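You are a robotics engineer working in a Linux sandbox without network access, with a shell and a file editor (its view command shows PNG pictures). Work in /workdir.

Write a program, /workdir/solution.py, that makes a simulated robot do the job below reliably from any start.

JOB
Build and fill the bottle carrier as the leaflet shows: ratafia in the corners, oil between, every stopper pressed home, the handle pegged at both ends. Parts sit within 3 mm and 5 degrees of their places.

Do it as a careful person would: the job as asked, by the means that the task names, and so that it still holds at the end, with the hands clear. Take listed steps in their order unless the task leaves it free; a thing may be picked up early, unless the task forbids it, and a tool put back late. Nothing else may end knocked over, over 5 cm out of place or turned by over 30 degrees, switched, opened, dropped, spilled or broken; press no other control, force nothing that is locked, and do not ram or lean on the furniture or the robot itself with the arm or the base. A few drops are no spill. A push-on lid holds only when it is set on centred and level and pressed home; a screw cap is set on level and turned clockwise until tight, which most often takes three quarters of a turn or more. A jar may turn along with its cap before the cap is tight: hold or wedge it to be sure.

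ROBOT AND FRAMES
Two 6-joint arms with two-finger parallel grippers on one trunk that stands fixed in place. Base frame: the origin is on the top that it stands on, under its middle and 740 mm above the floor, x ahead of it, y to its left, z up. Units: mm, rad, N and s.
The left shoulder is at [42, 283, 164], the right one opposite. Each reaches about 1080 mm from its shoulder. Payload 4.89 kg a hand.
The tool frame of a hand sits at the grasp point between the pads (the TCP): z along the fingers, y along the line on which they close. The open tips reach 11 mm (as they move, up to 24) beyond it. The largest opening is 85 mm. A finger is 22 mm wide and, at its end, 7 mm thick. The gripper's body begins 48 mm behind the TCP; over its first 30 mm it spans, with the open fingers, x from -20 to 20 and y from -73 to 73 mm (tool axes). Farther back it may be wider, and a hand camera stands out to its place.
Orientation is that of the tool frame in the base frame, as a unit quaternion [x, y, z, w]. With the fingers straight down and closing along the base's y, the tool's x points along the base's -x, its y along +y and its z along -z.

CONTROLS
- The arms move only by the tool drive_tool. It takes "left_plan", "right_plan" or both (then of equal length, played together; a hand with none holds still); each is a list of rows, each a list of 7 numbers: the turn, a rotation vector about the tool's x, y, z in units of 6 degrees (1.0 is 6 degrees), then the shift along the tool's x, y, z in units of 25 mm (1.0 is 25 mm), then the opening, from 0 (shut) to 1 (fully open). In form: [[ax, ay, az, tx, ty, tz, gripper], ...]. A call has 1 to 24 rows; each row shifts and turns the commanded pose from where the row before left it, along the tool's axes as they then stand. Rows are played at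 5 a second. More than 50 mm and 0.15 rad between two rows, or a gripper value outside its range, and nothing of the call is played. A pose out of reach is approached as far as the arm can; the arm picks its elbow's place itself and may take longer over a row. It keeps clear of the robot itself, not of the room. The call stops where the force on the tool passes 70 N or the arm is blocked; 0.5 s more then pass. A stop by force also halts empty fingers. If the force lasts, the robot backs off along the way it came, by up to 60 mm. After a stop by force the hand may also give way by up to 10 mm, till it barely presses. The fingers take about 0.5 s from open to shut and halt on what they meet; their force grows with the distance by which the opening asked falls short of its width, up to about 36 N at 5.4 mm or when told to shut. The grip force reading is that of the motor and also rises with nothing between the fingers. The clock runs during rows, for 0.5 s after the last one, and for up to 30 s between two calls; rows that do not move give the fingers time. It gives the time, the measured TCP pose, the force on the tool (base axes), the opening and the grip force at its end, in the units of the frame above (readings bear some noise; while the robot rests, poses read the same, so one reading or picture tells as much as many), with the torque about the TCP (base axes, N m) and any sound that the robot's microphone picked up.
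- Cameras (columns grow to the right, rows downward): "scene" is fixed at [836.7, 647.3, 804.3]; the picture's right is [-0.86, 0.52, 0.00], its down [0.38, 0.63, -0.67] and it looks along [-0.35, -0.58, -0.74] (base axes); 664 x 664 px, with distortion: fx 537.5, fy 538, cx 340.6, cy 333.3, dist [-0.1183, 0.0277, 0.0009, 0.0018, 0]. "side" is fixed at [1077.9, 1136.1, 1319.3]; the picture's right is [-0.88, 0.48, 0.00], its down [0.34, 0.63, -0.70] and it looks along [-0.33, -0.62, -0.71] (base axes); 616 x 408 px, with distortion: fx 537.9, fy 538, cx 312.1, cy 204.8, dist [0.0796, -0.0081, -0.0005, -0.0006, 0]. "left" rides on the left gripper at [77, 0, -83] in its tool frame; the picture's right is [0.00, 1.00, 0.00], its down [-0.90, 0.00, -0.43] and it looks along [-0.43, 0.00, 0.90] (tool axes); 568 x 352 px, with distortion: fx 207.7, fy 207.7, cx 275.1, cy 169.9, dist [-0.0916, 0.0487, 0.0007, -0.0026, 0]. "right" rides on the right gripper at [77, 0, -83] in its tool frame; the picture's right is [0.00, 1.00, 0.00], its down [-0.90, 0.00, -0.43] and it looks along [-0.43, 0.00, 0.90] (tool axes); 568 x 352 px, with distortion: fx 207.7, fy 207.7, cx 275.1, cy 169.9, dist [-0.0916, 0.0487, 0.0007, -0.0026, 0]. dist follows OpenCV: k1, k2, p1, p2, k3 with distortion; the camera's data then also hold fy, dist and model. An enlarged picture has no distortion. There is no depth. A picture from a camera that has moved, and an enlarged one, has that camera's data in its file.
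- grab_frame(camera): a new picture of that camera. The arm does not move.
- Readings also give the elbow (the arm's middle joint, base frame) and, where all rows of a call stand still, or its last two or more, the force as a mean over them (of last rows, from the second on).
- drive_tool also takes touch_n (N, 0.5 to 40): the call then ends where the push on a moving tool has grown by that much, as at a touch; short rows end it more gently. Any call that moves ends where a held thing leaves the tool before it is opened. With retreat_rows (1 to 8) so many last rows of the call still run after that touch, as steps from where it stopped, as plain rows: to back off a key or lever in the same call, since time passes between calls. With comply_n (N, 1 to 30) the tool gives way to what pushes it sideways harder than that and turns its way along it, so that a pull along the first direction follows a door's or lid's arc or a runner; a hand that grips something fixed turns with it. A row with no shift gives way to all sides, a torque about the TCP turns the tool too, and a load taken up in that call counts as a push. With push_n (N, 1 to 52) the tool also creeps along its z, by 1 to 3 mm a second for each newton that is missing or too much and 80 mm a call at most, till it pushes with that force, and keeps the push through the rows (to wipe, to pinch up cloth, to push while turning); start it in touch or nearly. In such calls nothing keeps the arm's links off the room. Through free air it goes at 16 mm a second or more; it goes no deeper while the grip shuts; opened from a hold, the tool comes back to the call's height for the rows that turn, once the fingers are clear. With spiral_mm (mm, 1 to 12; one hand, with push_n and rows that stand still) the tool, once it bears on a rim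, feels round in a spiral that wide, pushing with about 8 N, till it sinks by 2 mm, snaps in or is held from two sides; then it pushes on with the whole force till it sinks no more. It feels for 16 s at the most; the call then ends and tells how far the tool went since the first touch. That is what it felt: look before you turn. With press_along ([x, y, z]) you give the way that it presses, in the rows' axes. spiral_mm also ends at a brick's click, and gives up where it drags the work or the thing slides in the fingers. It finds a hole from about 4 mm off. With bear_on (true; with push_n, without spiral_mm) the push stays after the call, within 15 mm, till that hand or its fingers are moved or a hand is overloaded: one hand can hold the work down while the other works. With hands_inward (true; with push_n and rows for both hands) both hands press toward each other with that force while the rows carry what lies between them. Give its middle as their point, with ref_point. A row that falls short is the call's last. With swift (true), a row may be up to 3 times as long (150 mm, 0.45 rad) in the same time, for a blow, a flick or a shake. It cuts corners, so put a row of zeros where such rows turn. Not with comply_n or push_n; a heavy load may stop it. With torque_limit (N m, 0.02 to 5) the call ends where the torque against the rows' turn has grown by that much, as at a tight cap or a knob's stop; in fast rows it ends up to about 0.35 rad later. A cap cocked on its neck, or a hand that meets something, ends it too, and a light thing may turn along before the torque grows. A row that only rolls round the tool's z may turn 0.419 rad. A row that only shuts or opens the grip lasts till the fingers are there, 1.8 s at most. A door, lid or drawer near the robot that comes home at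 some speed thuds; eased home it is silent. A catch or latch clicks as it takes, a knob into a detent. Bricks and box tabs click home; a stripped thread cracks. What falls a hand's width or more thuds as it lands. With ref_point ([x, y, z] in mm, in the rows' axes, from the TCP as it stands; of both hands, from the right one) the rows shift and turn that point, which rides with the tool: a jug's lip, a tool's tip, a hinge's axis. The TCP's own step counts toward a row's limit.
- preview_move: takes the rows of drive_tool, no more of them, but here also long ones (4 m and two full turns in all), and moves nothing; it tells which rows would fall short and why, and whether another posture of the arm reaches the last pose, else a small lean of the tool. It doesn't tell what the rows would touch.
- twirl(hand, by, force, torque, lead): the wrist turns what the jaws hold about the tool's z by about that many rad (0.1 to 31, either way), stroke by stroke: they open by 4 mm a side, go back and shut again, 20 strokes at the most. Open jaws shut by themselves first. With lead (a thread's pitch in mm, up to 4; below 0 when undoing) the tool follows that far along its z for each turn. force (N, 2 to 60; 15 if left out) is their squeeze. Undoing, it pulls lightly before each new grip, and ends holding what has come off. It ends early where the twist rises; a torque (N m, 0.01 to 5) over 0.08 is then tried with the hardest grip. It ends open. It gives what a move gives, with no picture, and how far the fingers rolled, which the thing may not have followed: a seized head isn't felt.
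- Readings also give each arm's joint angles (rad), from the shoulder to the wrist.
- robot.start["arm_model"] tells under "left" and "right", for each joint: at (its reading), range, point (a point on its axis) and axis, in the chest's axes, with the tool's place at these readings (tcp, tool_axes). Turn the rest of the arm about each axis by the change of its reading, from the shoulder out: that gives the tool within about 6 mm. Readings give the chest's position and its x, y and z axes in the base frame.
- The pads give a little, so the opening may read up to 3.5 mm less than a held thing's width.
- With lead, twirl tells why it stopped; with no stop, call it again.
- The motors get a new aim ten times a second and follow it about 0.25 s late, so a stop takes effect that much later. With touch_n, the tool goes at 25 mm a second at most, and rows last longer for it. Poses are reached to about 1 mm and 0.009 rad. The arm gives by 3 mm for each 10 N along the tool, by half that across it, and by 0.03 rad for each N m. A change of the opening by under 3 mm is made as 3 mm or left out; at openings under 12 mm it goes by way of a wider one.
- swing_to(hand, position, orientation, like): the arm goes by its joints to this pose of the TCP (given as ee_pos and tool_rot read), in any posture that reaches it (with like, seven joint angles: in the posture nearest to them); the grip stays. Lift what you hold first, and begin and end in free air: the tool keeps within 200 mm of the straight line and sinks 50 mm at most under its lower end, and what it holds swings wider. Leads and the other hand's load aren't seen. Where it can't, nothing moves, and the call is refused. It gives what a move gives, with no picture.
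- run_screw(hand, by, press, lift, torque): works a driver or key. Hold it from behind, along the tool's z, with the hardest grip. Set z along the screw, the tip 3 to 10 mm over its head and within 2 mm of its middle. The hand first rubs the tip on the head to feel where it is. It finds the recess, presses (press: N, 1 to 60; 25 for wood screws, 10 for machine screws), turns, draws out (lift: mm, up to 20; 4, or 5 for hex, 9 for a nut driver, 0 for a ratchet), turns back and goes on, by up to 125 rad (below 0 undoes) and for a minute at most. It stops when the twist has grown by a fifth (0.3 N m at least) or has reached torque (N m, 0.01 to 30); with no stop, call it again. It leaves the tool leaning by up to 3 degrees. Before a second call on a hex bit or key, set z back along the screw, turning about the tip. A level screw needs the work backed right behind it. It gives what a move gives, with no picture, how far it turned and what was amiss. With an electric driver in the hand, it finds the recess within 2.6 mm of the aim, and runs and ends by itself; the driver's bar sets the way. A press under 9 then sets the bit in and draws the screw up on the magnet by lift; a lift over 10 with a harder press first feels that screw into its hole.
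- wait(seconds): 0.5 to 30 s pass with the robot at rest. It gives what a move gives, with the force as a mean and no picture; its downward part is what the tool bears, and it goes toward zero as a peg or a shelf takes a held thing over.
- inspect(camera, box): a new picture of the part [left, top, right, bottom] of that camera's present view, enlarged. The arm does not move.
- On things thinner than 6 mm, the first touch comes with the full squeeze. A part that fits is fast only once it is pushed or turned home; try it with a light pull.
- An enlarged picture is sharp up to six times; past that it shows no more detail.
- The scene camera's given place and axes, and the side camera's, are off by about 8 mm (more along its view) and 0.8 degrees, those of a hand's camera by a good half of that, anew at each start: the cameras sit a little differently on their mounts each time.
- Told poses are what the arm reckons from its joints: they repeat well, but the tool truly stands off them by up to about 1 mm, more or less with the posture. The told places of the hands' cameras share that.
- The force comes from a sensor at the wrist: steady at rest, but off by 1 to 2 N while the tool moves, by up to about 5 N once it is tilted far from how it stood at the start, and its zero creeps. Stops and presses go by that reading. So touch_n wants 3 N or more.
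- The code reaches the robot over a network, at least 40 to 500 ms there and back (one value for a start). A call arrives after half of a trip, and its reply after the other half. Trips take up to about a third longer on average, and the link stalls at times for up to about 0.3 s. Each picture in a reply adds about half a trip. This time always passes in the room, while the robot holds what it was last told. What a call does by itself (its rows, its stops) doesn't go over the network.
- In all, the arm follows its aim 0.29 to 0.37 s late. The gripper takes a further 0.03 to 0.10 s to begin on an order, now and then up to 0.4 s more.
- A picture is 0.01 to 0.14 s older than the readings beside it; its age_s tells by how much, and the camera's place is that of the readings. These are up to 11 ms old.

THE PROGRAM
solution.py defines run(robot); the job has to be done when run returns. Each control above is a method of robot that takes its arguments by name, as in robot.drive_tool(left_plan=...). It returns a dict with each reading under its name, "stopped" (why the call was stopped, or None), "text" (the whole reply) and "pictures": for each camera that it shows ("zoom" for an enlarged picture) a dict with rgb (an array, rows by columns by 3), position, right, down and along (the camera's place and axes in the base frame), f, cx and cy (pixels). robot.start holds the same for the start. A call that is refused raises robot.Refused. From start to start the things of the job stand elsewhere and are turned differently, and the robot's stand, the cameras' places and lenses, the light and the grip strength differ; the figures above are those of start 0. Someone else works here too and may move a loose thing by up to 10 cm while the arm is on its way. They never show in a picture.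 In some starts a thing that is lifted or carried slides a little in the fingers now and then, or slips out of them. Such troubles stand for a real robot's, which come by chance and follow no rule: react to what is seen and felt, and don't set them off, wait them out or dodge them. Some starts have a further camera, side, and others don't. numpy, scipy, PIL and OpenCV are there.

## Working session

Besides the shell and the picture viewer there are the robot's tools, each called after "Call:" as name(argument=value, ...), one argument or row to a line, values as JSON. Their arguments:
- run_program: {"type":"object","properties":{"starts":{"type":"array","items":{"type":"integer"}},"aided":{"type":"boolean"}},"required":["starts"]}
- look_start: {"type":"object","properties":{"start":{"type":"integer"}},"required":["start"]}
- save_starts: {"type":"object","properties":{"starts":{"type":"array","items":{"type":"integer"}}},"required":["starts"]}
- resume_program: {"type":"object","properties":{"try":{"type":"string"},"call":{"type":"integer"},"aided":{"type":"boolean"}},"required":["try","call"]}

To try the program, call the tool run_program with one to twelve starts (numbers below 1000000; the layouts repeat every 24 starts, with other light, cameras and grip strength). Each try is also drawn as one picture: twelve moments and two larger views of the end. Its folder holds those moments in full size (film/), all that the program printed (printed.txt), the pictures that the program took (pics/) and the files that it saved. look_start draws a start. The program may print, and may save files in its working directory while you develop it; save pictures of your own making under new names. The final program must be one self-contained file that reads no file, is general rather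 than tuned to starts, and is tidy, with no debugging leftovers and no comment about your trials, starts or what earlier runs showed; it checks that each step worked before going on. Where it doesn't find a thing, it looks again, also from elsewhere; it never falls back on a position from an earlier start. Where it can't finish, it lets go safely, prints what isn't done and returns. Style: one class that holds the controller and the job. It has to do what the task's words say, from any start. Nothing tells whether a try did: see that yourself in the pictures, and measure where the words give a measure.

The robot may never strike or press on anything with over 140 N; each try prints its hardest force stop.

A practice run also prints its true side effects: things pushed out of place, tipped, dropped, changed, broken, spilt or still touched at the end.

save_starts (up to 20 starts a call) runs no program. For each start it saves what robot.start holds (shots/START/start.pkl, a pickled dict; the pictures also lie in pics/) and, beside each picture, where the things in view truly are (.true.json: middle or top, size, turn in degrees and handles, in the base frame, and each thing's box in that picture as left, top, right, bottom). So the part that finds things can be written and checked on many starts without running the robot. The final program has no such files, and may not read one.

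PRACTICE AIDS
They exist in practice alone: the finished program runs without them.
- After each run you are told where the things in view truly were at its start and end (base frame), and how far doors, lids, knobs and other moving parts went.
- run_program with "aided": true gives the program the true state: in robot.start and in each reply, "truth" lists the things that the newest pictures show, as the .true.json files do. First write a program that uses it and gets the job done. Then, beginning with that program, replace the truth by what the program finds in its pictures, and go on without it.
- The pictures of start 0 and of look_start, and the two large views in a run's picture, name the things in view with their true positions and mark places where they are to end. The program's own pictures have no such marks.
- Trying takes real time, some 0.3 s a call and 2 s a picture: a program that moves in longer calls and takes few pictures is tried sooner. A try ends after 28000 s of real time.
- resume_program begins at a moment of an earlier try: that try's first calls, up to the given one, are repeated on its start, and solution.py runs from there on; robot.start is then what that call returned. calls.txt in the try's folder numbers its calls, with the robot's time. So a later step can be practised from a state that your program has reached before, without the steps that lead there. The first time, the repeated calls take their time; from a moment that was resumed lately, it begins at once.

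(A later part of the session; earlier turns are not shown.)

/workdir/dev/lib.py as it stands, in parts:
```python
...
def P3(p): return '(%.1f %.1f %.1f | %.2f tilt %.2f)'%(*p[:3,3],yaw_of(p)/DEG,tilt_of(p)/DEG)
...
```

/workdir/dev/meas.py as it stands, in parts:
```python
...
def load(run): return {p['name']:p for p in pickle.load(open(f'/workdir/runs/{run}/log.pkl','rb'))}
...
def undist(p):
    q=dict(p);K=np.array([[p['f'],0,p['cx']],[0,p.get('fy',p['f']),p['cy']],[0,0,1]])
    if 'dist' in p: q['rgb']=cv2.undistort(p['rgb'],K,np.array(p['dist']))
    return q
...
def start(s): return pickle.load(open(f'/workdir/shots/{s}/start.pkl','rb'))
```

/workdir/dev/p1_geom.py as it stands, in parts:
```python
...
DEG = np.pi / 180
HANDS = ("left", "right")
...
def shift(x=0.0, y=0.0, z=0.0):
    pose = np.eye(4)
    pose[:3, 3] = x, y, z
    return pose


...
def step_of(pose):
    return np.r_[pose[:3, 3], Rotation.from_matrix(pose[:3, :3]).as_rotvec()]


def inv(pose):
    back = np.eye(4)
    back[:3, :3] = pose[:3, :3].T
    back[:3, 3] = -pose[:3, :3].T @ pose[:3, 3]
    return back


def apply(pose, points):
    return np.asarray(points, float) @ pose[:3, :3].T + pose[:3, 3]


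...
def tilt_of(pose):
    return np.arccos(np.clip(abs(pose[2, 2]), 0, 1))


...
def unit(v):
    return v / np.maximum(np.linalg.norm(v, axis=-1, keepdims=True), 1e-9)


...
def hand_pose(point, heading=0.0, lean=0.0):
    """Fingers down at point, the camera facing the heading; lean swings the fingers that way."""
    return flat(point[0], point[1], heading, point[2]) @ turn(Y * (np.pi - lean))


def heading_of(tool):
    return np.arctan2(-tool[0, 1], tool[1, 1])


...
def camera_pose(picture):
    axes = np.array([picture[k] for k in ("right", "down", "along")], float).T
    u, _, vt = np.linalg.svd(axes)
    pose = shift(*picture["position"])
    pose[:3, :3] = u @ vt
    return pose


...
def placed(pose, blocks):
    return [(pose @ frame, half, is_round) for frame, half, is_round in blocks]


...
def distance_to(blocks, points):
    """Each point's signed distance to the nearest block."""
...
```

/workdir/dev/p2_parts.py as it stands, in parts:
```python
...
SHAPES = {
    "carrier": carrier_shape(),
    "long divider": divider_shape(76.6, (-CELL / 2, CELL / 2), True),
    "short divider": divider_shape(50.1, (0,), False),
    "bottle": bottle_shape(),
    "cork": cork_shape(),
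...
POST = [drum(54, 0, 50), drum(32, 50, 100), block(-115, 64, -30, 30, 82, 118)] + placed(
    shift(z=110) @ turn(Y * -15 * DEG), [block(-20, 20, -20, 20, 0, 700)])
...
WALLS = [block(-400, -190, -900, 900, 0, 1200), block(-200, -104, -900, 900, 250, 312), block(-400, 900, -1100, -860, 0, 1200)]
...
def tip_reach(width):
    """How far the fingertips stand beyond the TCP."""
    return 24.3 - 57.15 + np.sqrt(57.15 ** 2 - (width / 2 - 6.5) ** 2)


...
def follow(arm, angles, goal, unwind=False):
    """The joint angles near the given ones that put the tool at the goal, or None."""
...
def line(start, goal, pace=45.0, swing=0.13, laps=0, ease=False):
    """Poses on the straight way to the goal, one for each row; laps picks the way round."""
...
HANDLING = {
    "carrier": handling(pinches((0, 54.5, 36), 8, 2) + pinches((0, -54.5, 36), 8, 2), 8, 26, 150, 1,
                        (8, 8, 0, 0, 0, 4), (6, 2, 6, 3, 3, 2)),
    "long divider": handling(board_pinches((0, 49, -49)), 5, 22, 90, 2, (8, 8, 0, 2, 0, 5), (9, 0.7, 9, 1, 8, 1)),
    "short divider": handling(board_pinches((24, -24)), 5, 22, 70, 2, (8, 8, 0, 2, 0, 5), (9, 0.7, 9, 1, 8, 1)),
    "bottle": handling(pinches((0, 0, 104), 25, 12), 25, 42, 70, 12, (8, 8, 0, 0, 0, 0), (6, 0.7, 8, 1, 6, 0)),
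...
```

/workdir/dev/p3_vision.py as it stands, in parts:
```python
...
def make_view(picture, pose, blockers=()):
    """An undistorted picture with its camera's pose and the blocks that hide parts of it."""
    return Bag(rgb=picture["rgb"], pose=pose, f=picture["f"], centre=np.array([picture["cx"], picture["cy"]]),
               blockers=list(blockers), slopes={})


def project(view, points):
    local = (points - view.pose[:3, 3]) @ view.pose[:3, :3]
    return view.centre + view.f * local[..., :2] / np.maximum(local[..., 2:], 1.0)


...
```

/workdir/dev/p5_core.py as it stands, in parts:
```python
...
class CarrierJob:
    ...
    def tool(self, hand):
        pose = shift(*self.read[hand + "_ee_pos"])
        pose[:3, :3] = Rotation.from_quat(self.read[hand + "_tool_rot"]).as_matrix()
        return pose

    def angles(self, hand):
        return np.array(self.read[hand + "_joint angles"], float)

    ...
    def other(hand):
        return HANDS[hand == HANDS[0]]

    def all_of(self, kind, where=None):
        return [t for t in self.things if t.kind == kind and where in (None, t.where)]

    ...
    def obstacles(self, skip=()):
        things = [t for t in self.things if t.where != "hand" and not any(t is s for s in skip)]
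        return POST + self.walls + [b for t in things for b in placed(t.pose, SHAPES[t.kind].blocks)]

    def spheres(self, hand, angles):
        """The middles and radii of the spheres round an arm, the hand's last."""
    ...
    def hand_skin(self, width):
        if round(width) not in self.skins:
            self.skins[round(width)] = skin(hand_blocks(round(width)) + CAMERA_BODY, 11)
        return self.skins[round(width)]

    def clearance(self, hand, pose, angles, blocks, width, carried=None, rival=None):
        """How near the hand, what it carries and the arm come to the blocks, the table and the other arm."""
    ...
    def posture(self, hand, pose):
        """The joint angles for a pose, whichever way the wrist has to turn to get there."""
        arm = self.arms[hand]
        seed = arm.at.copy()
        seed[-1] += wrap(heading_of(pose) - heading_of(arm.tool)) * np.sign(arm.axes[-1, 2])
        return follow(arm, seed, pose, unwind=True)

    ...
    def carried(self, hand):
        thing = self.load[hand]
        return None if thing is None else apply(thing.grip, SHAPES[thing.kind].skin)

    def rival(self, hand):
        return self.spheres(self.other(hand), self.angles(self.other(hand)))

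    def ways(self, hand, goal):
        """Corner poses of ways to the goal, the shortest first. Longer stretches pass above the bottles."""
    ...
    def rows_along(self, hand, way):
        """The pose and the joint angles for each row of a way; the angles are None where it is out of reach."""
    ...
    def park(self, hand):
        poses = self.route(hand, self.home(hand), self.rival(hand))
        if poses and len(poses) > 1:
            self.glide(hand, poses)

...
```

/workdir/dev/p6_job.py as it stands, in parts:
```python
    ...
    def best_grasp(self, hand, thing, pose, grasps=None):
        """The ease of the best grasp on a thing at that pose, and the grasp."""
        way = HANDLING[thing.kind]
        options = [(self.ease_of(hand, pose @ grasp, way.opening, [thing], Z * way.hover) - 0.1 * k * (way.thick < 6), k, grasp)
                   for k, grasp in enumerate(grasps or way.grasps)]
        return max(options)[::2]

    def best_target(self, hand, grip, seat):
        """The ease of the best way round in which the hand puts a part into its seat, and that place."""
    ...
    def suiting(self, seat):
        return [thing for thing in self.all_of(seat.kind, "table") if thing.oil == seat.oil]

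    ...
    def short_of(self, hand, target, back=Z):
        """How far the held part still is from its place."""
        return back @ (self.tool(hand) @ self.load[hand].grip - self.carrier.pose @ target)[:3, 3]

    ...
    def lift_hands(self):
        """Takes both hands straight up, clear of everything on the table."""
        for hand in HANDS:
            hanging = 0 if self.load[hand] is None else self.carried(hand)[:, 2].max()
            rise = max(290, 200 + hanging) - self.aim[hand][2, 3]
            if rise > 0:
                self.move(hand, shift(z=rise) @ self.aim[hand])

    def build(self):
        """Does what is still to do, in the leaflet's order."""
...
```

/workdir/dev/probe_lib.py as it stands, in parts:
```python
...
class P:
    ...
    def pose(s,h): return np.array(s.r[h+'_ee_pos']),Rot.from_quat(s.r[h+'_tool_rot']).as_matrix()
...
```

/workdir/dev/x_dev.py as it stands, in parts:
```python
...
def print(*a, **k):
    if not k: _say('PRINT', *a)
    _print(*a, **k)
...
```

```bash
cd /workdir && cat > dev/sim.py <<'E'
# offline kinematic dry run of the planning: python3 dev/sim.py [v] layouts...
exec(open('/workdir/dev/lib.py').read())
import copy,traceback
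WORLDS=pickle.load(open('/workdir/dev/worlds.pkl','rb'))
def fit(part,guess,*a,**k): return Bag(pose=guess,share=1,count=100)
def why(j,hand,pose,width,skip=(),carried=None,rival=None,q=None):
    q=j.posture(hand,pose) if q is None else q
    if q is None: return 'no IK'
    out=[]; pts=apply(pose,j.hand_skin(width)); m,r=j.spheres(hand,q); L=slice(0,-6)
    for name,bl in [('post',POST),('walls',j.walls)]+[(t.kind,placed(t.pose,SHAPES[t.kind].blocks)) for t in j.things if t.where!='hand' and not any(t is s for s in skip)]:
        a,b=distance_to(bl,pts).min(),(distance_to(bl,m[L])-r[L]).min()-2
        c=99 if carried is None else distance_to(bl,apply(pose,carried)).min()
        if min(a,b,c)<6: out.append(f'{name} h{a:.0f} a{b:.0f} c{c:.0f}')
    if rival is not None:
        g=(np.linalg.norm(m[:,None]-rival[0],axis=2)-r[:,None]-rival[1]).min()-12
        if g<6: out.append(f'rival {g:.0f}')
    return f'{np.round(q[[0,1,3,4,5,6]],1)} '+'; '.join(out)
class Sim(CarrierJob):
    def __init__(s,n,verbose=False,jitter=None):
        st=start(n%24); CarrierJob.__init__(s,Bag(start=st)); s.read=dict(st); s.n=n; s.v=verbose
        w=copy.deepcopy(WORLDS[n%24]); vars(s).update(w); s.carrier=s.all_of('carrier')[0]
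        s.notes=[]; s.least=99; s.rows=0; s.target=None; s.checks=[]
    def say(s,*a):
        if s.v: print('   ',*a)
    def note(s,m): s.notes.append(m); s.say('NOTE',m)
    def drive(s,hand,poses,width=None,**o):
        s.jaws[hand]=s.jaws[hand] if width is None else width
        q=s.angles(hand); rv=s.rival(hand); bl=s.obstacles(); worst=(99,None,None)
        for p in poses:
            q2=follow(s.arms[hand],q,p)
            if q2 is None: s.note(f'UNREACHABLE {hand} {P3(p)} in {sys._getframe(2).f_code.co_name}/{sys._getframe(3).f_code.co_name}'); break
            q=q2; m,r=s.spheres(hand,q); s.rows+=1
            c=min((distance_to(bl,m[:-6])-r[:-6]).min(),(np.linalg.norm(m[:,None]-rv[0],axis=2)-r[:,None]-rv[1]).min())
            if c<worst[0]: worst=(c,p,q)
            s.read.update({hand+'_ee_pos':p[:3,3],hand+'_tool_rot':Rotation.from_matrix(p[:3,:3]).as_quat(),hand+'_joint angles':q})
        if worst[0]<0: s.note(f'ARMHIT {hand} {worst[0]:.0f} in {sys._getframe(2).f_code.co_name}/{sys._getframe(3).f_code.co_name} '+why(s,hand,worst[1],s.jaws[hand],rival=rv,q=worst[2]))
        s.least=min(s.least,worst[0]); s.aim[hand]=poses[-1]
        t=s.load[hand] or s.target
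        s.read[hand+'_width']=HANDLING[t.kind].thick if t and s.jaws[hand]==0 else s.jaws[hand]
    def feel(s,hand,way,force,pace=4):
        f=sys._getframe(1); name=f.f_code.co_name; L=f.f_locals; hit=False
        if name=='slide_in' and np.linalg.norm(way)>9: way=unit(way)*s.short_of(hand,L['target'],L['back']); hit=True
        if name=='set_down': way=unit(way)*(np.linalg.norm(way)-6); hit=True
        if name=='press_cork': way=Z*(L['top']+tip_reach(0)-s.tool(hand)[2,3]); hit=True
        s.drive(hand,line(s.aim[hand],shift(*way)@s.aim[hand],10)); return hit
    def look(s,*a,**k): return Bag(pose=np.eye(4))
    def measure(s,*a,**k): pass
    def measure_grip(s,*a,**k): pass
    def survey(s):
        for h in HANDS: s.park(h)
    def pick(s,hand,thing,grasp):
        s.say('PICK',hand,thing.kind,P3(thing.pose),'heading %.0f lean %.0f'%(heading_of(thing.pose@grasp)/DEG,tilt_of(grasp)/DEG),'cpu %.0f'%time.process_time())
        s.target=thing
        try: CarrierJob.pick(s,hand,thing,grasp)
        finally: s.target=None
    def set_down(s,hand,pose):
        t=s.load[hand]; d=step_of(inv(t.pose)@pose); s.note(f'moved {t.kind} {np.linalg.norm(d[:2]):.0f}mm {d[5]/DEG:.0f}deg'); CarrierJob.set_down(s,hand,pose)
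    def watch(s,*a):
        r=CarrierJob.watch(s,*a)
        if not r: s.note('NOWATCH '+s.load[a[0]].kind)
        return r
    def go(s):
        t=time.process_time(); err=''
        try: s.lift_hands(); s.survey(); s.build(); s.lift_hands(); s.survey()
        except Trouble as e:
            tb=traceback.extract_tb(e.__traceback__); err=f'FAIL {e} in '+'/'.join(f.name for f in tb[2:] )+f' seat {sum(x.part is not None for x in s.seats)}'
            s.tb=e.__traceback__
            while s.tb.tb_next: s.tb=s.tb.tb_next
            s.loc=s.tb.tb_frame.f_locals
        print(s.n,err or 'ok','least %.0f rows %d cpu %.0f'%(s.least,s.rows,time.process_time()-t),s.notes,flush=True)
        return s
def _one(n): Sim(n,'v' in sys.argv).go()
if __name__=='__main__' and sys.argv[0].endswith('sim.py'):
    ns=[int(a) for a in sys.argv[1:] if a.isdigit()] or list(range(24))
    import multiprocessing as mp
    cv2.setNumThreads(1)
    with mp.Pool(2) as p: p.map(_one,ns,1)
E
OMP_NUM_THREADS=1 OPENBLAS_NUM_THREADS=1 timeout 550 python3 dev/sim.py 2>&1 | cut -c1-420
```

```text
0 FAIL no clear way for the right hand in fill/put_board/travel seat 0 least 18 rows 119 cpu 4 ['moved carrier 20mm 0deg']
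1 FAIL no clear way for the left hand in fill/pick/pick/travel seat 0 least 7 rows 122 cpu 6 ['moved carrier 120mm 45deg']
2 FAIL no clear way for the right hand in fill/put_board/travel seat 0 least 12 rows 134 cpu 5 ['moved carrier 0mm 30deg']
4 FAIL no clear way for the left hand in fill/put_board/travel seat 0 least 17 rows 78 cpu 3 []
5 FAIL no bottle was found within reach in fill/bring_to_hand seat 8 least 13 rows 895 cpu 14 []
3 FAIL no clear way for the left hand in fill/pick/pick/travel seat 9 least -5 rows 1002 cpu 26 ['ARMHIT right -2 in slide_in/put_bottle [ 0.6  0.1  1.8  2.   1.6 -0.5] rival -14', 'ARMHIT right -5 in slide_in/put_bottle [ 0.6  0.2  1.9  2.   1.6 -0.5] rival -17', 'ARMHIT right -1 in let_go/put_bottle [ 0.6  0.2  1.9  2.1  1.6 -0.5] rival -13', 'ARMHIT right -5 in move/let_go [ 0.6  0.2  1.9  2.1  1.6 -0.5] rival -17
6 FAIL no bottle was found within reach in fill/bring_to_hand seat 4 least 20 rows 625 cpu 9 ['moved carrier 28mm -0deg', 'moved bottle 108mm 0deg']
8 FAIL no clear way for the right hand in fill/put_board/travel seat 0 least 16 rows 60 cpu 3 []
7 FAIL no clear way for the left hand in fill/pick/pick/travel seat 4 least 8 rows 491 cpu 7 []
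9 FAIL no bottle was found within reach in fill/bring_to_hand seat 8 least 12 rows 937 cpu 15 []
11 FAIL no clear way for the right hand in fill/put_board/travel seat 0 least 8 rows 70 cpu 3 []
10 FAIL no clear way for the right hand in fill/pick/pick/travel seat 15 least -5 rows 1693 cpu 39 ['ARMHIT right -2 in slide_in/put_bottle [ 0.5  0.1  1.9  2.   1.6 -0.5] rival -14', 'ARMHIT right -5 in slide_in/put_bottle [ 0.5  0.1  1.9  2.   1.6 -0.5] rival -17', 'ARMHIT right -1 in let_go/put_bottle [ 0.5  0.2  1.9  2.1  1.6 -0.5] rival -13', 'ARMHIT right -5 in move/let_go [ 0.5  0.1  1.9  2.1  1.6 -0.5] rival 
12 FAIL no clear way for the left hand in fill/pick/pick/travel seat 10 least -5 rows 1104 cpu 32 ['ARMHIT right -2 in slide_in/put_bottle [ 0.6  0.2  1.8  2.   1.6 -0.8] rival -14', 'ARMHIT right -5 in slide_in/put_bottle [ 0.6  0.2  1.8  2.   1.6 -0.8] rival -17', 'ARMHIT right -1 in let_go/put_bottle [ 0.6  0.2  1.9  2.1  1.6 -0.8] rival -13', 'ARMHIT right -5 in move/let_go [ 0.6  0.2  1.8  2.   1.6 -0.8] rival -
14 FAIL no clear way for the left hand in fill/put_board/travel seat 0 least 20 rows 78 cpu 3 []
15 FAIL no clear way for the right hand in fill/pick/pick/travel seat 8 least 14 rows 925 cpu 15 []
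16 FAIL no clear way for the left hand in fill/put_bottle/travel seat 8 least -5 rows 908 cpu 12 ['ARMHIT right -2 in slide_in/put_bottle [ 0.6  0.2  1.8  2.   1.6 -0.5] rival -14', 'ARMHIT right -5 in slide_in/put_bottle [ 0.6  0.2  1.8  2.   1.6 -0.5] rival -17', 'ARMHIT right -1 in let_go/put_bottle [ 0.6  0.3  1.9  2.1  1.6 -0.5] rival -13', 'ARMHIT right -5 in move/let_go [ 0.6  0.2  1.8  2.   1.6 -0.5] rival -1
13 FAIL no handle was found within reach in fill/bring_to_hand seat 15 least -5 rows 1575 cpu 39 ['ARMHIT right -2 in slide_in/put_bottle [ 0.6  0.1  1.9  2.   1.6 -0.6] rival -14', 'ARMHIT right -5 in slide_in/put_bottle [ 0.6  0.1  1.9  2.1  1.6 -0.6] rival -17', 'ARMHIT right -1 in let_go/put_bottle [ 0.6  0.2  2.   2.1  1.6 -0.6] rival -13', 'ARMHIT right -5 in move/let_go [ 0.6  0.1  1.9  2.1  1.6 -0.6] rival -1
17 FAIL no clear way for the left hand in fill/put_board/travel seat 0 least 7 rows 61 cpu 2 []
18 FAIL no clear way for the left hand in fill/pick/pick/travel seat 0 least 23 rows 104 cpu 1 ['moved carrier 20mm -15deg']
19 FAIL no clear way for the left hand in fill/bring_to_hand/relocate/pick/pick/travel seat 4 least 17 rows 509 cpu 5 []
21 FAIL no clear way for the left hand in fill/pick/pick/travel seat 0 least 36 rows 17 cpu 1 []
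22 FAIL no clear way for the right hand in fill/put_board/travel seat 2 least 12 rows 348 cpu 5 []
23 FAIL no clear way for the left hand in fill/put_board/travel seat 0 least 18 rows 68 cpu 2 []
20 FAIL no handle was found within reach in fill/bring_to_hand seat 15 least -5 rows 1617 cpu 37 ['NOWATCH long divider', 'ARMHIT right -2 in slide_in/put_bottle [ 0.6  0.   2.   2.   1.6 -0.2] rival -14', 'ARMHIT right -5 in slide_in/put_bottle [ 0.6  0.1  2.   2.1  1.6 -0.2] rival -17', 'ARMHIT right -1 in let_go/put_bottle [ 0.6  0.1  2.1  2.1  1.6 -0.2] rival -13', 'ARMHIT right -5 in move/let_go [ 0.6  0.1  2.  
```

```bash
cd /workdir && cat > /tmp/t3.py <<'E'
exec(open('/workdir/dev/sim.py').read())
for n in map(int,sys.argv[1:]):
    j=Sim(n,True).go(); L=j.loc
    if 'goal' in L:
        h,g=L['hand'],L['goal']; c=j.carried(h); rv=j.rival(h)
        print('  start',P3(j.aim[h]),why(j,h,j.aim[h],j.jaws[h],carried=c,rival=rv,q=j.angles(h)))
        print('  goal ',P3(g),why(j,h,g,j.jaws[h],carried=c,rival=rv), 'other at',P3(j.aim[j.other(h)]))
        for way in j.ways(h,g)[:4]:
            for p,q in j.rows_along(h,way):
                r=j.clearance(h,p,q,j.obstacles(),j.jaws[h],c,rv)
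                if r<4 and np.linalg.norm((p-way[0])[:3,3])>10: print('   way z%.0f'%way[1][2,3],P3(p),'%.0f'%r,why(j,h,p,j.jaws[h],carried=c,rival=rv,q=q)); break
    elif 'seat' in L:
        for t in j.suiting(L['seat']):
            for h in HANDS:
                print('  ',h,t.kind,P3(t.pose),'target %.0f'%j.best_target(h,inv(HANDLING[t.kind].grasps[0]),L['seat'])[0],'grasp %.0f'%j.best_grasp(h,t,t.pose)[0],[why(j,h,t.pose@g,HANDLING[t.kind].opening,[t]) for g in HANDLING[t.kind].grasps[:2]])
E
python3 /tmp/t3.py 0 8 11 1 21 5 2>&1 | cut -c1-330 | grep -v "PICK.*bottle\|NOTE"
```

```text
    PICK right carrier (456.6 31.0 0.0 | 80.04 tilt 0.00) heading 80 lean 0 cpu 1
    PICK right long divider (363.8 -177.6 12.0 | 70.87 tilt 0.00) heading 71 lean 0 cpu 2
0 FAIL no clear way for the right hand in fill/put_board/travel seat 0 least 18 rows 119 cpu 2 ['moved carrier 20mm 0deg']
  start (347.7 -223.9 104.2 | -109.13 tilt 0.00) [ 0.2 -0.2  2.4  2.2  1.6 -1. ] 
  goal  (428.1 -17.3 137.2 | -99.96 tilt 0.00) [ 0.6  0.2  1.9  2.1  1.6 -0.8]  other at (410.6 237.8 344.9 | 180.00 tilt 0.00)
   way z207 (347.7 -223.9 207.2 | -109.13 tilt 0.00) 4 [ 0.2 -0.4  2.2  1.9  1.6 -1. ] walls h386 a4 c443
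   way z208 (347.7 -223.9 208.2 | -109.13 tilt 0.00) 3 [ 0.2 -0.4  2.2  1.9  1.6 -1. ] walls h386 a3 c443
   way z220 (347.7 -223.9 216.1 | -109.13 tilt 0.00) 1 [ 0.2 -0.4  2.2  1.8  1.6 -1. ] walls h386 a1 c442
   way z290 (347.7 -223.9 224.3 | -109.13 tilt 0.00) -1 [ 0.2 -0.4  2.2  1.8  1.6 -1. ] walls h386 a-1 c442
    PICK right long divider (350.8 -235.0 12.0 | 96.26 tilt 0.00) heading 96 lean 0 cpu 4
8 FAIL no clear way for the right hand in fill/put_board/travel seat 0 least 16 rows 60 cpu 2 []
  start (350.8 -235.0 104.2 | -83.74 tilt 0.00) [ 0.2 -0.2  2.4  2.2  1.6 -1.5] 
  goal  (482.3 -8.2 137.2 | -107.03 tilt 0.00) [ 0.5  0.3  1.8  2.1  1.6 -0.7]  other at (440.1 280.1 430.0 | 180.00 tilt 0.00)
   way z207 (350.8 -235.0 207.2 | -83.74 tilt 0.00) 4 [ 0.2 -0.4  2.2  1.9  1.6 -1.5] walls h390 a4 c447
   way z208 (350.8 -235.0 208.2 | -83.74 tilt 0.00) 3 [ 0.2 -0.4  2.2  1.8  1.6 -1.5] walls h390 a3 c447
   way z220 (350.8 -235.0 216.1 | -83.74 tilt 0.00) 1 [ 0.2 -0.4  2.2  1.8  1.6 -1.5] walls h390 a1 c446
   way z290 (350.8 -235.0 224.3 | -83.74 tilt 0.00) -1 [ 0.2 -0.4  2.2  1.8  1.6 -1.5] walls h390 a-1 c445
    PICK right long divider (348.8 -270.5 12.0 | 93.62 tilt 0.00) heading -86 lean 0 cpu 7
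11 FAIL no clear way for the right hand in fill/put_board/travel seat 0 least 8 rows 70 cpu 3 []
  start (348.8 -270.5 104.2 | 93.62 tilt 0.00) [ 0.1 -0.3  2.5  2.2  1.6  1.6] 
  goal  (431.8 -24.9 137.2 | -86.47 tilt 0.00) [ 0.6  0.2  1.9  2.1  1.6 -1.1]  other at (440.1 280.0 430.0 | 180.00 tilt 0.00)
   way z207 (348.8 -270.5 192.3 | 93.62 tilt 0.00) -0 [ 0.1 -0.4  2.3  1.9  1.6  1.6] walls h389 a-0 c450
   way z208 (348.8 -270.5 193.1 | 93.62 tilt 0.00) -0 [ 0.1 -0.4  2.3  1.9  1.6  1.6] walls h389 a-0 c450
   way z220 (348.8 -270.5 203.3 | 93.62 tilt 0.00) -4 [ 0.1 -0.4  2.3  1.8  1.6  1.6] walls h389 a-4 c449
   way z290 (348.8 -270.5 199.6 | 93.62 tilt 0.00) -3 [ 0.1 -0.4  2.3  1.8  1.6  1.6] walls h389 a-3 c449
    PICK right carrier (415.7 -69.1 0.0 | 5.72 tilt 0.00) heading 6 lean 0 cpu 12
    PICK left long divider (383.7 -305.5 12.0 | 72.69 tilt 0.00) heading -107 lean 0 cpu 13
1 FAIL no clear way for the left hand in fill/pick/pick/travel seat 0 least 7 rows 122 cpu 4 ['moved carrier 120mm 45deg']
  start (440.2 280.0 430.0 | 180.00 tilt 0.00) [ 0.  -0.2  1.6  1.3  1.6  0. ] 
  goal  (383.7 -305.5 159.2 | 72.69 tilt 0.00) [ 1.   0.8  1.   1.7  1.6 -0.9] rival -27 other at (440.0 -280.0 430.0 | 180.00 tilt 0.00)
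   way z430 (397.9 -158.1 239.2 | 99.70 tilt 0.00) -6 [ 0.8  0.4  1.3  1.8  1.6 -0.6] rival -6
   way z430 (383.7 -305.5 430.0 | 72.69 tilt 0.00) -inf no IK
   way z430 (383.7 -305.5 430.0 | 72.69 tilt 0.00) -inf no IK
   way z360 (397.9 -158.1 360.0 | 99.70 tilt 0.00) -7 [ 0.8  0.4  1.   1.5  1.6 -0.6] rival -7
    PICK left long divider (261.7 -259.3 12.0 | 100.29 tilt 0.00) heading -80 lean 15 cpu 14
21 FAIL no clear way for the left hand in fill/pick/pick/travel seat 0 least 36 rows 17 cpu 1 []
  start (440.0 280.1 430.0 | 180.00 tilt 0.00) [ 0.  -0.2  1.6  1.3  1.6  0. ] 
  goal  (271.5 -313.7 158.3 | 100.29 tilt 15.00) [ 1.1  0.9  0.7  1.4  1.6 -0.2] rival -9 other at (440.0 -279.9 430.0 | -180.00 tilt 0.00)
   way z430 (313.9 -164.2 239.2 | 120.35 tilt 11.22) -4 [ 1.   0.4  1.3  1.5  1.6 -0.1] rival -4
   way z430 (271.5 -313.7 430.0 | 100.29 tilt 15.00) -inf no IK
   way z430 (271.5 -313.7 430.0 | 100.29 tilt 15.00) -inf no IK
   way z360 (271.5 -313.7 360.0 | 100.29 tilt 15.00) -inf no IK
    PICK right long divider (363.6 -239.8 12.0 | 91.16 tilt 0.00) heading -89 lean 0 cpu 15
    PICK right short divider (408.7 -239.0 12.0 | 91.02 tilt 0.00) heading 91 lean 0 cpu 17
    PICK right short divider (453.8 -238.0 12.0 | 90.84 tilt 0.00) heading -89 lean 15 cpu 19
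5 FAIL no bottle was found within reach in fill/bring_to_hand seat 8 least 13 rows 895 cpu 14 []
   left bottle (608.3 -404.3 0.0 | 0.00 tilt 0.00) target 29 grasp -inf ['no IK', 'no IK']
   right bottle (608.3 -404.3 0.0 | 0.00 tilt 0.00) target 31 grasp -inf ['[-0.2  0.2  1.9  2.1  1.6 -0.2] leaflet h295 a-6 c99', '[-0.2  0.2  1.9  2.1  1.6 -0.7] leaflet h304 a-6 c99']
```

```bash
cd /workdir && grep -h -i "blocked\|leant\|stopped in row.*force" runs/013*/log.txt | head -5 | cut -c1-250; cat > /tmp/t4.py <<'E'
exec(open('/workdir/dev/sim.py').read())
j=Sim(0)
for p,yaw,t in (((405.5,62.3,240.9),168.9,23.7),((407.4,60.9,261.8),168.7,23.6),((404,62,110),169,23.7)):
    pose=hand_pose(p,(yaw-180)*DEG,t*DEG); q=j.posture('right',pose); m,r=j.spheres('right',q)
    d=distance_to(WALLS,m); k=(d-r).argmin()
    print(P3(pose),q,'sphere',k,m[k],r[k],'dist',d[k])
    print(why(j,'right',pose,5))
print(np.c_[j.arms['right'].links,j.arms['right'].middles,j.arms['right'].radii][::2])
E
python3 /tmp/t4.py
```

```text
 616.8 #269   drive left {'touch_n': 4} w None -> 0.0 (412.4 35.0 171.0|-178.1 t0.5) F [-0.1 1.6 1.3] stopped in row 4 (left hand): the force on the tool changed by as much as was asked; the c 
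 619.6 #270   drive left {'touch_n': 32} w None -> 0.0 (412.8 34.6 169.6|-177.9 t0.4) F [-0.9 1.8 2.2] stopped in row 10 (left hand): the force on the tool changed by as much as was asked; the  
 681.1 #297   drive left {'touch_n': 4} w None -> 0.0 (464.3 38.4 171.2|122.2 t0.7) F [0.1 2.1 1.0] stopped in row 5 (left hand): the force on the tool changed by as much as was asked; the c 
 684.0 #298   drive left {'touch_n': 32} w None -> 0.0 (464.9 38.9 169.9|122.2 t0.7) F [-0.1 1.2 1.7] stopped in row 10 (left hand): the force on the tool changed by as much as was asked; the  
 747.0 #327   drive left {'touch_n': 4} w None -> 0.0 (411.1 89.9 171.0|62.3 t0.5) F [-0.3 1.9 0.6] stopped in row 4 (left hand): the force on the tool changed by as much as was asked; the c 
(405.5 62.3 240.9 | 168.90 tilt 23.70) [0.87 0.19 0.   1.75 2.15 1.93 1.02] sphere 16 [ -34.77 -318.46  247.52] 56.0 dist 69.27104531029758
[0.9 0.2 1.7 2.1 1.9 1. ] 
(407.4 60.9 261.8 | 168.70 tilt 23.60) [0.86 0.17 0.   1.71 2.09 1.93 1.02] sphere 16 [ -35.21 -319.07  247.77] 56.0 dist 68.82980594608797
[0.9 0.2 1.7 2.1 1.9 1. ] 
(404.0 62.0 110.0 | 169.00 tilt 23.70) [0.87 0.35 0.   1.92 2.48 1.93 1.02] sphere 16 [ -26.45 -308.59  243.9 ] 56.0 dist 77.78661720044886
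[0.9 0.3 1.9 2.5 1.9 1. ] 
[[   0.     60.1  -419.9    44.     70.  ]
 [   0.     60.1  -419.9   100.     70.  ]
 [   0.     60.1  -419.9   156.     70.  ]
 [   0.     60.1  -419.9   164.     64.  ]
 [   0.     59.72 -367.23  164.     64.  ]
 [   0.     59.34 -314.57  164.     64.  ]
 [   0.     58.96 -261.9   164.     64.  ]
 [   1.     66.25 -281.85  191.42   56.  ]
 [   1.     80.55 -281.76  246.26   56.  ]
 [   1.     94.85 -281.67  301.1    56.  ]
 [   1.    109.15 -281.57  355.94   56.  ]
 [   1.    123.45 -281.48  410.78   56.  ]
 [   1.    137.75 -281.39  465.62   56.  ]
 [   1.    152.05 -281.3   520.46   56.  ]
 [   1.    166.35 -281.2   575.3    56.  ]
 [   3.    166.45 -295.4   575.3    62.  ]
 [   3.    166.88 -353.8   575.3    62.  ]
 [   3.    167.3  -412.2   575.3    62.  ]
 [   3.    194.95 -412.01  570.91   46.  ]
 [   3.    250.25 -411.62  562.14   46.  ]
 [   3.    305.55 -411.24  553.37   46.  ]
 [   3.    360.85 -410.85  544.6    46.  ]
 [   3.    416.15 -410.46  535.83   46.  ]
 [   3.    471.45 -410.08  527.06   46.  ]
 [   3.    526.75 -409.69  518.29   46.  ]
 [   4.    554.47 -419.5   513.9    45.  ]
 [   4.    554.08 -364.7   513.9    45.  ]
 [   4.    553.69 -309.9   513.9    45.  ]
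 [   4.    538.5  -282.61  513.9    45.  ]
 [   4.    596.01 -282.19  513.9    45.  ]
 [   4.    653.51 -281.76  513.9    45.  ]
 [   5.    653.51 -281.75  500.15   44.  ]
 [   5.    653.5  -281.72  442.65   44.  ]]
```

```bash
cd /workdir && cat > /tmp/t5.py <<'E'
exec(open('/workdir/dev/sim.py').read())
print([(s,int(WORLDS[s]['table'][:,0,0].max())) for s in range(24)])
ims=[]
for s in (0,3):
    st=start(s); p=undist(st['pictures']['scene']); v=make_view(p,camera_pose(p)); im=(255*(v.rgb[:,:,::-1]/255.)**.6).astype('u1').copy()
    im=cv2.resize(im,None,fx=2,fy=2,interpolation=cv2.INTER_CUBIC)
    for x,z in ((-104,250),(-104,312),(-190,312),(-190,0),(-90,0)):
        P=project(v,np.array([[x,y,z] for y in range(-860,600,20)],float))*2
        for a in P: cv2.circle(im,tuple(a.astype(int).tolist()),1,(0,255,255),-1)
    for P in project(v,np.array([[-104,-320,312.]]))*2: cv2.circle(im,tuple(P.astype(int).tolist()),5,(0,0,255),1)
    ims.append(im[:600,560:] if s==0 else im[:600,:768])
cv2.imwrite('/tmp/m.png',np.hstack(ims))
E
python3 /tmp/t5.py
```

```text
[(0, 708), (1, 708), (2, 702), (3, 702), (4, 708), (5, 702), (6, 708), (7, 654), (8, 708), (9, 702), (10, 708), (11, 708), (12, 708), (13, 708), (14, 708), (15, 738), (16, 708), (17, 654), (18, 702), (19, 708), (20, 702), (21, 702), (22, 702), (23, 708)]
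```

View /tmp/m.png

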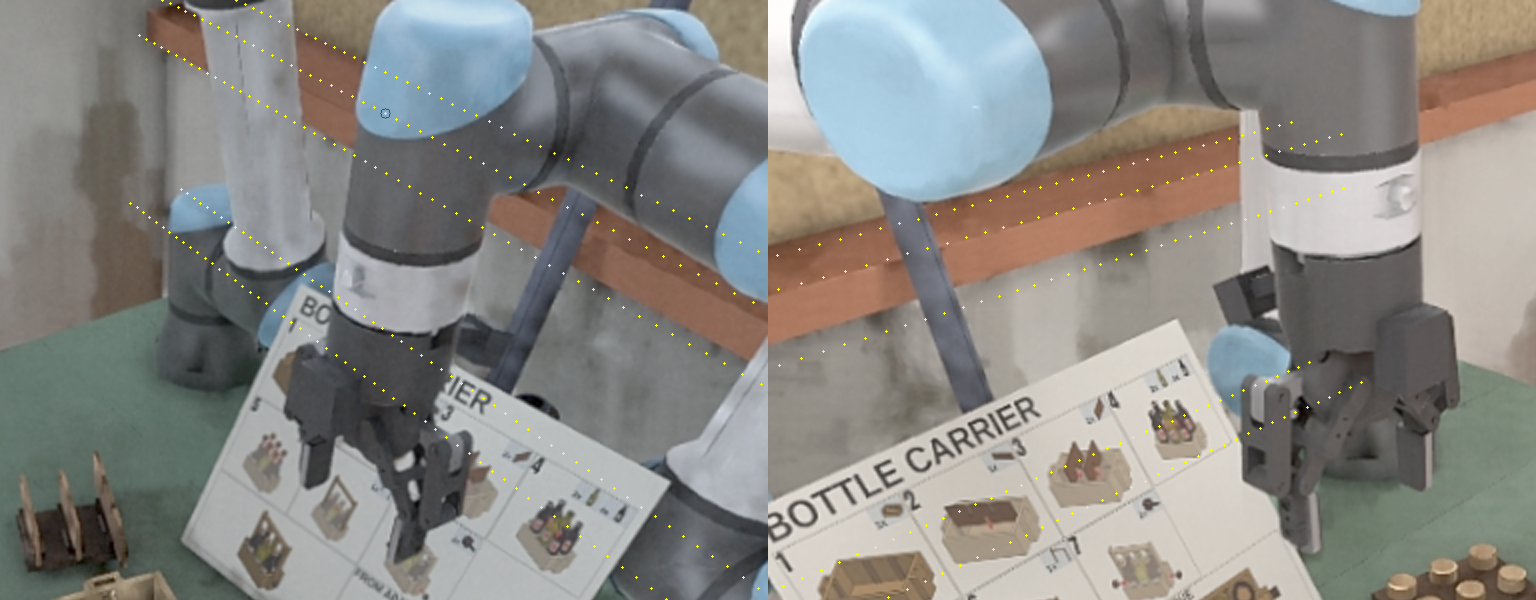

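```bash
cd /workdir && cat > /tmp/t5.py <<'E'
exec(open('/workdir/dev/sim.py').read())
j=Sim(0)
for p,yaw in (((347.6,-224.8,290),-109),):
    pose=hand_pose(p,(yaw-180)*DEG,0); q=j.posture('right',pose); m,r=j.spheres('right',q)
    d=distance_to(WALLS,m); k=(d-r).argmin(); print(P3(pose),q,'sphere',k,m[k],r[k],'dist',d[k])
ims=[]
for s in (0,):
  st=start(s); j=Sim(s)
  for h in HANDS:
    p=undist(st['pictures'][h]); v=make_view(p,j.tool(h)@j.mount[h]); im=(255*(v.rgb[:,:,::-1]/255.)**.6).astype('u1').copy()
    im=cv2.resize(im,None,fx=1.3,fy=1.3,interpolation=cv2.INTER_CUBIC)
    for x,z in ((-104,250),(-104,312),(-190,0),(-90,0)):
        P=project(v,np.array([[x,y,z] for y in range(-860,600,20)],float))*1.3
        for a in P: cv2.circle(im,tuple(a.astype(int).tolist()),1,(0,255,255),-1)
    ims.append(im)
cv2.imwrite('/tmp/m.png',np.hstack(ims))
E
python3 /tmp/t5.py; grep -n -i "leant\|blocked" runs/*/log.txt | cut -c1-220
```

```text
(347.6 -224.8 290.0 | -109.00 tilt 0.00) [ 0.2  -0.41  0.    2.04  1.62  1.57 -1.04] sphere 29 [-137.76 -303.95  553.25] 62.0 dist 52.2380054026643
runs/013_start3/log.txt:134: 974.6 #429   drive right {} w None -> 38.1 (345.3 -57.1 219.8|179.8 t20.7) F [-3.9 2.2 -0.2] stopped in row 17 (right hand): the arm was blocked (upper arm on something outside); the  
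runs/013_start3/log.txt:135: 974.6 #429   EXTRA the right upper arm leant on something, up to 131 N 
runs/013_start3/log.txt:159:<run_path>.Trouble: the right hand did not get where it was sent: stopped in row 17 (right hand): the arm was blocked (upper arm on something outside); the commanded pose is now the measured o
runs/024_start0/log.txt:166: 551.9 #275   drive right {} w None -> 4.7 (405.5 62.3 240.9|168.9 t23.7) F [-1.0 -0.3 -0.3] stopped in row 10 (right hand): the arm was blocked (upper arm on something outside); the commanded
runs/024_start0/log.txt:167: 551.9 #275   EXTRA the right upper arm leant on something, up to 78 N 
runs/024_start0/log.txt:170: 551.9 #275 PRINT Trouble: the right hand did not get where it was sent: stopped in row 10 (right hand): the arm was blocked (upper arm on something outside); the commanded pose is now the mea
runs/024_start0/log.txt:172: 553.4 #276   drive right {} w None -> 4.7 (407.4 60.9 261.8|168.7 t23.6) F [-0.8 0.3 0.2] stopped in row 5 (right hand): the arm was blocked (upper arm on something outside); the commanded po
runs/024_start0/log.txt:173: 553.4 #276   EXTRA the right upper arm leant on something, up to 99 N 
runs/024_start0/log.txt:193:<run_path>.Trouble: the right hand did not get where it was sent: stopped in row 5 (right hand): the arm was blocked (upper arm on something outside); the commanded pose is now the measured on
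```

View /workdir/runs/024_start0/film/11_553s.png

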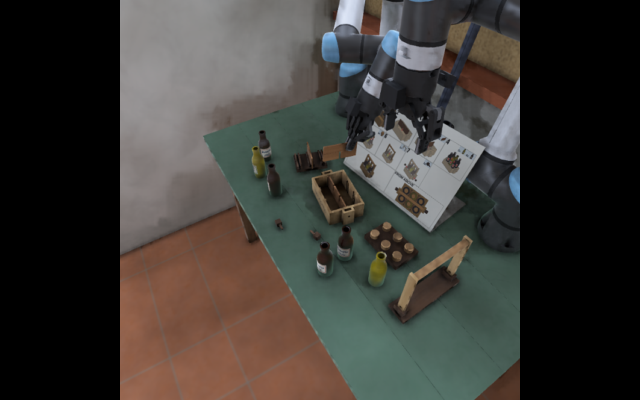

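```bash
cd /workdir && sed -n 128,135p runs/013_start3/log.txt | cut -c1-200; cat > /tmp/t5.py <<'E'
exec(open('/workdir/dev/sim.py').read())
j=Sim(0)
for p,yaw,t in (((345.3,-57.1,219.8),179.8,20.7),((345.3,-57.1,219.8),179.8,-20.7),((405.5,62.3,240.9),168.9,23.7),((405.5,62.3,240.9),168.9,-23.7),((347.6,-224.8,290),-109,0)):
    pose=hand_pose(p,(yaw-180)*DEG,t*DEG); q=j.posture('right',pose); m,r=j.spheres('right',q)
    print(P3(pose),q)
    for W in WALLS[:2]:
        d=distance_to([W],m); k=(d-r).argmin(); print('   sphere',k,m[k],r[k],'dist %.0f'%d[k])
E
python3 /tmp/t5.py
```

```text
 942.0 #417   fit17 handle [11] sh 0.99 n 189 d [-0.5 -0.5 -0.0] [-0.1 0.0 -0.0] (464.5 475.4 12.0|178.5 t0.1)
 945.3 #418   settle  [0.51 0.09 0.26] [-0.13 -0.00 0.02]
 947.7 #419   drive left {'touch_n': 6} w None -> 42.0 (465.0 474.9 190.2|178.5 t0.0) F [-0.1 2.3 -0.2]  
 954.6 #424   settle [-0.1 -0.6 -0.1][-0.4 1.0 -0.0][-0.0 -0.8 -0.1][0.7 0.1 -0.0] [-0.69 -0.07 -0.14] [-0.13 -0.00 0.02]
 956.5 #425   drive left {} w 0 -> 18.0 (463.9 475.1 190.3|178.1 t0.0) F [-0.3 2.0 0.0]  
 958.9 #426 CHECK
 974.6 #429   drive right {} w None -> 38.1 (345.3 -57.1 219.8|179.8 t20.7) F [-3.9 2.2 -0.2] stopped in row 17 (right hand): the arm was blocked (upper arm on something outside); the  
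 974.6 #429   EXTRA the right upper arm leant on something, up to 131 N 
(345.3 -57.1 219.8 | 179.80 tilt 20.70) [ 0.74 -0.14  0.    2.15  2.28  1.81  0.71]
   sphere 29 [ -87.25 -347.14  584.83] 62.0 dist 103
   sphere 18 [ -47.57 -331.3   304.27] 56.0 dist 56
(345.3 -57.1 219.8 | 179.80 tilt 20.70) [0.51 0.07 0.   1.79 1.54 1.4  0.49]
   sphere 12 [ -17.42 -282.22  164.  ] 64.0 dist 173
   sphere 16 [  -2.41 -296.73  248.8 ] 56.0 dist 102
(405.5 62.3 240.9 | 168.90 tilt 23.70) [0.87 0.19 0.   1.75 2.15 1.93 1.02]
   sphere 12 [ -60.28 -317.56  164.  ] 64.0 dist 130
   sphere 16 [ -34.77 -318.46  247.52] 56.0 dist 69
(405.5 62.3 240.9 | 168.90 tilt 23.70) [0.6  0.35 0.   1.41 1.46 1.28 0.75]
   sphere 12 [ -29.   -289.42  164.  ] 64.0 dist 161
   sphere 12 [ -29.   -289.42  164.  ] 64.0 dist 114
(347.6 -224.8 290.0 | -109.00 tilt 0.00) [ 0.2  -0.41  0.    2.04  1.62  1.57 -1.04]
   sphere 29 [-137.76 -303.95  553.25] 62.0 dist 52
   sphere 20 [ -45.49 -300.52  345.64] 56.0 dist 67
```

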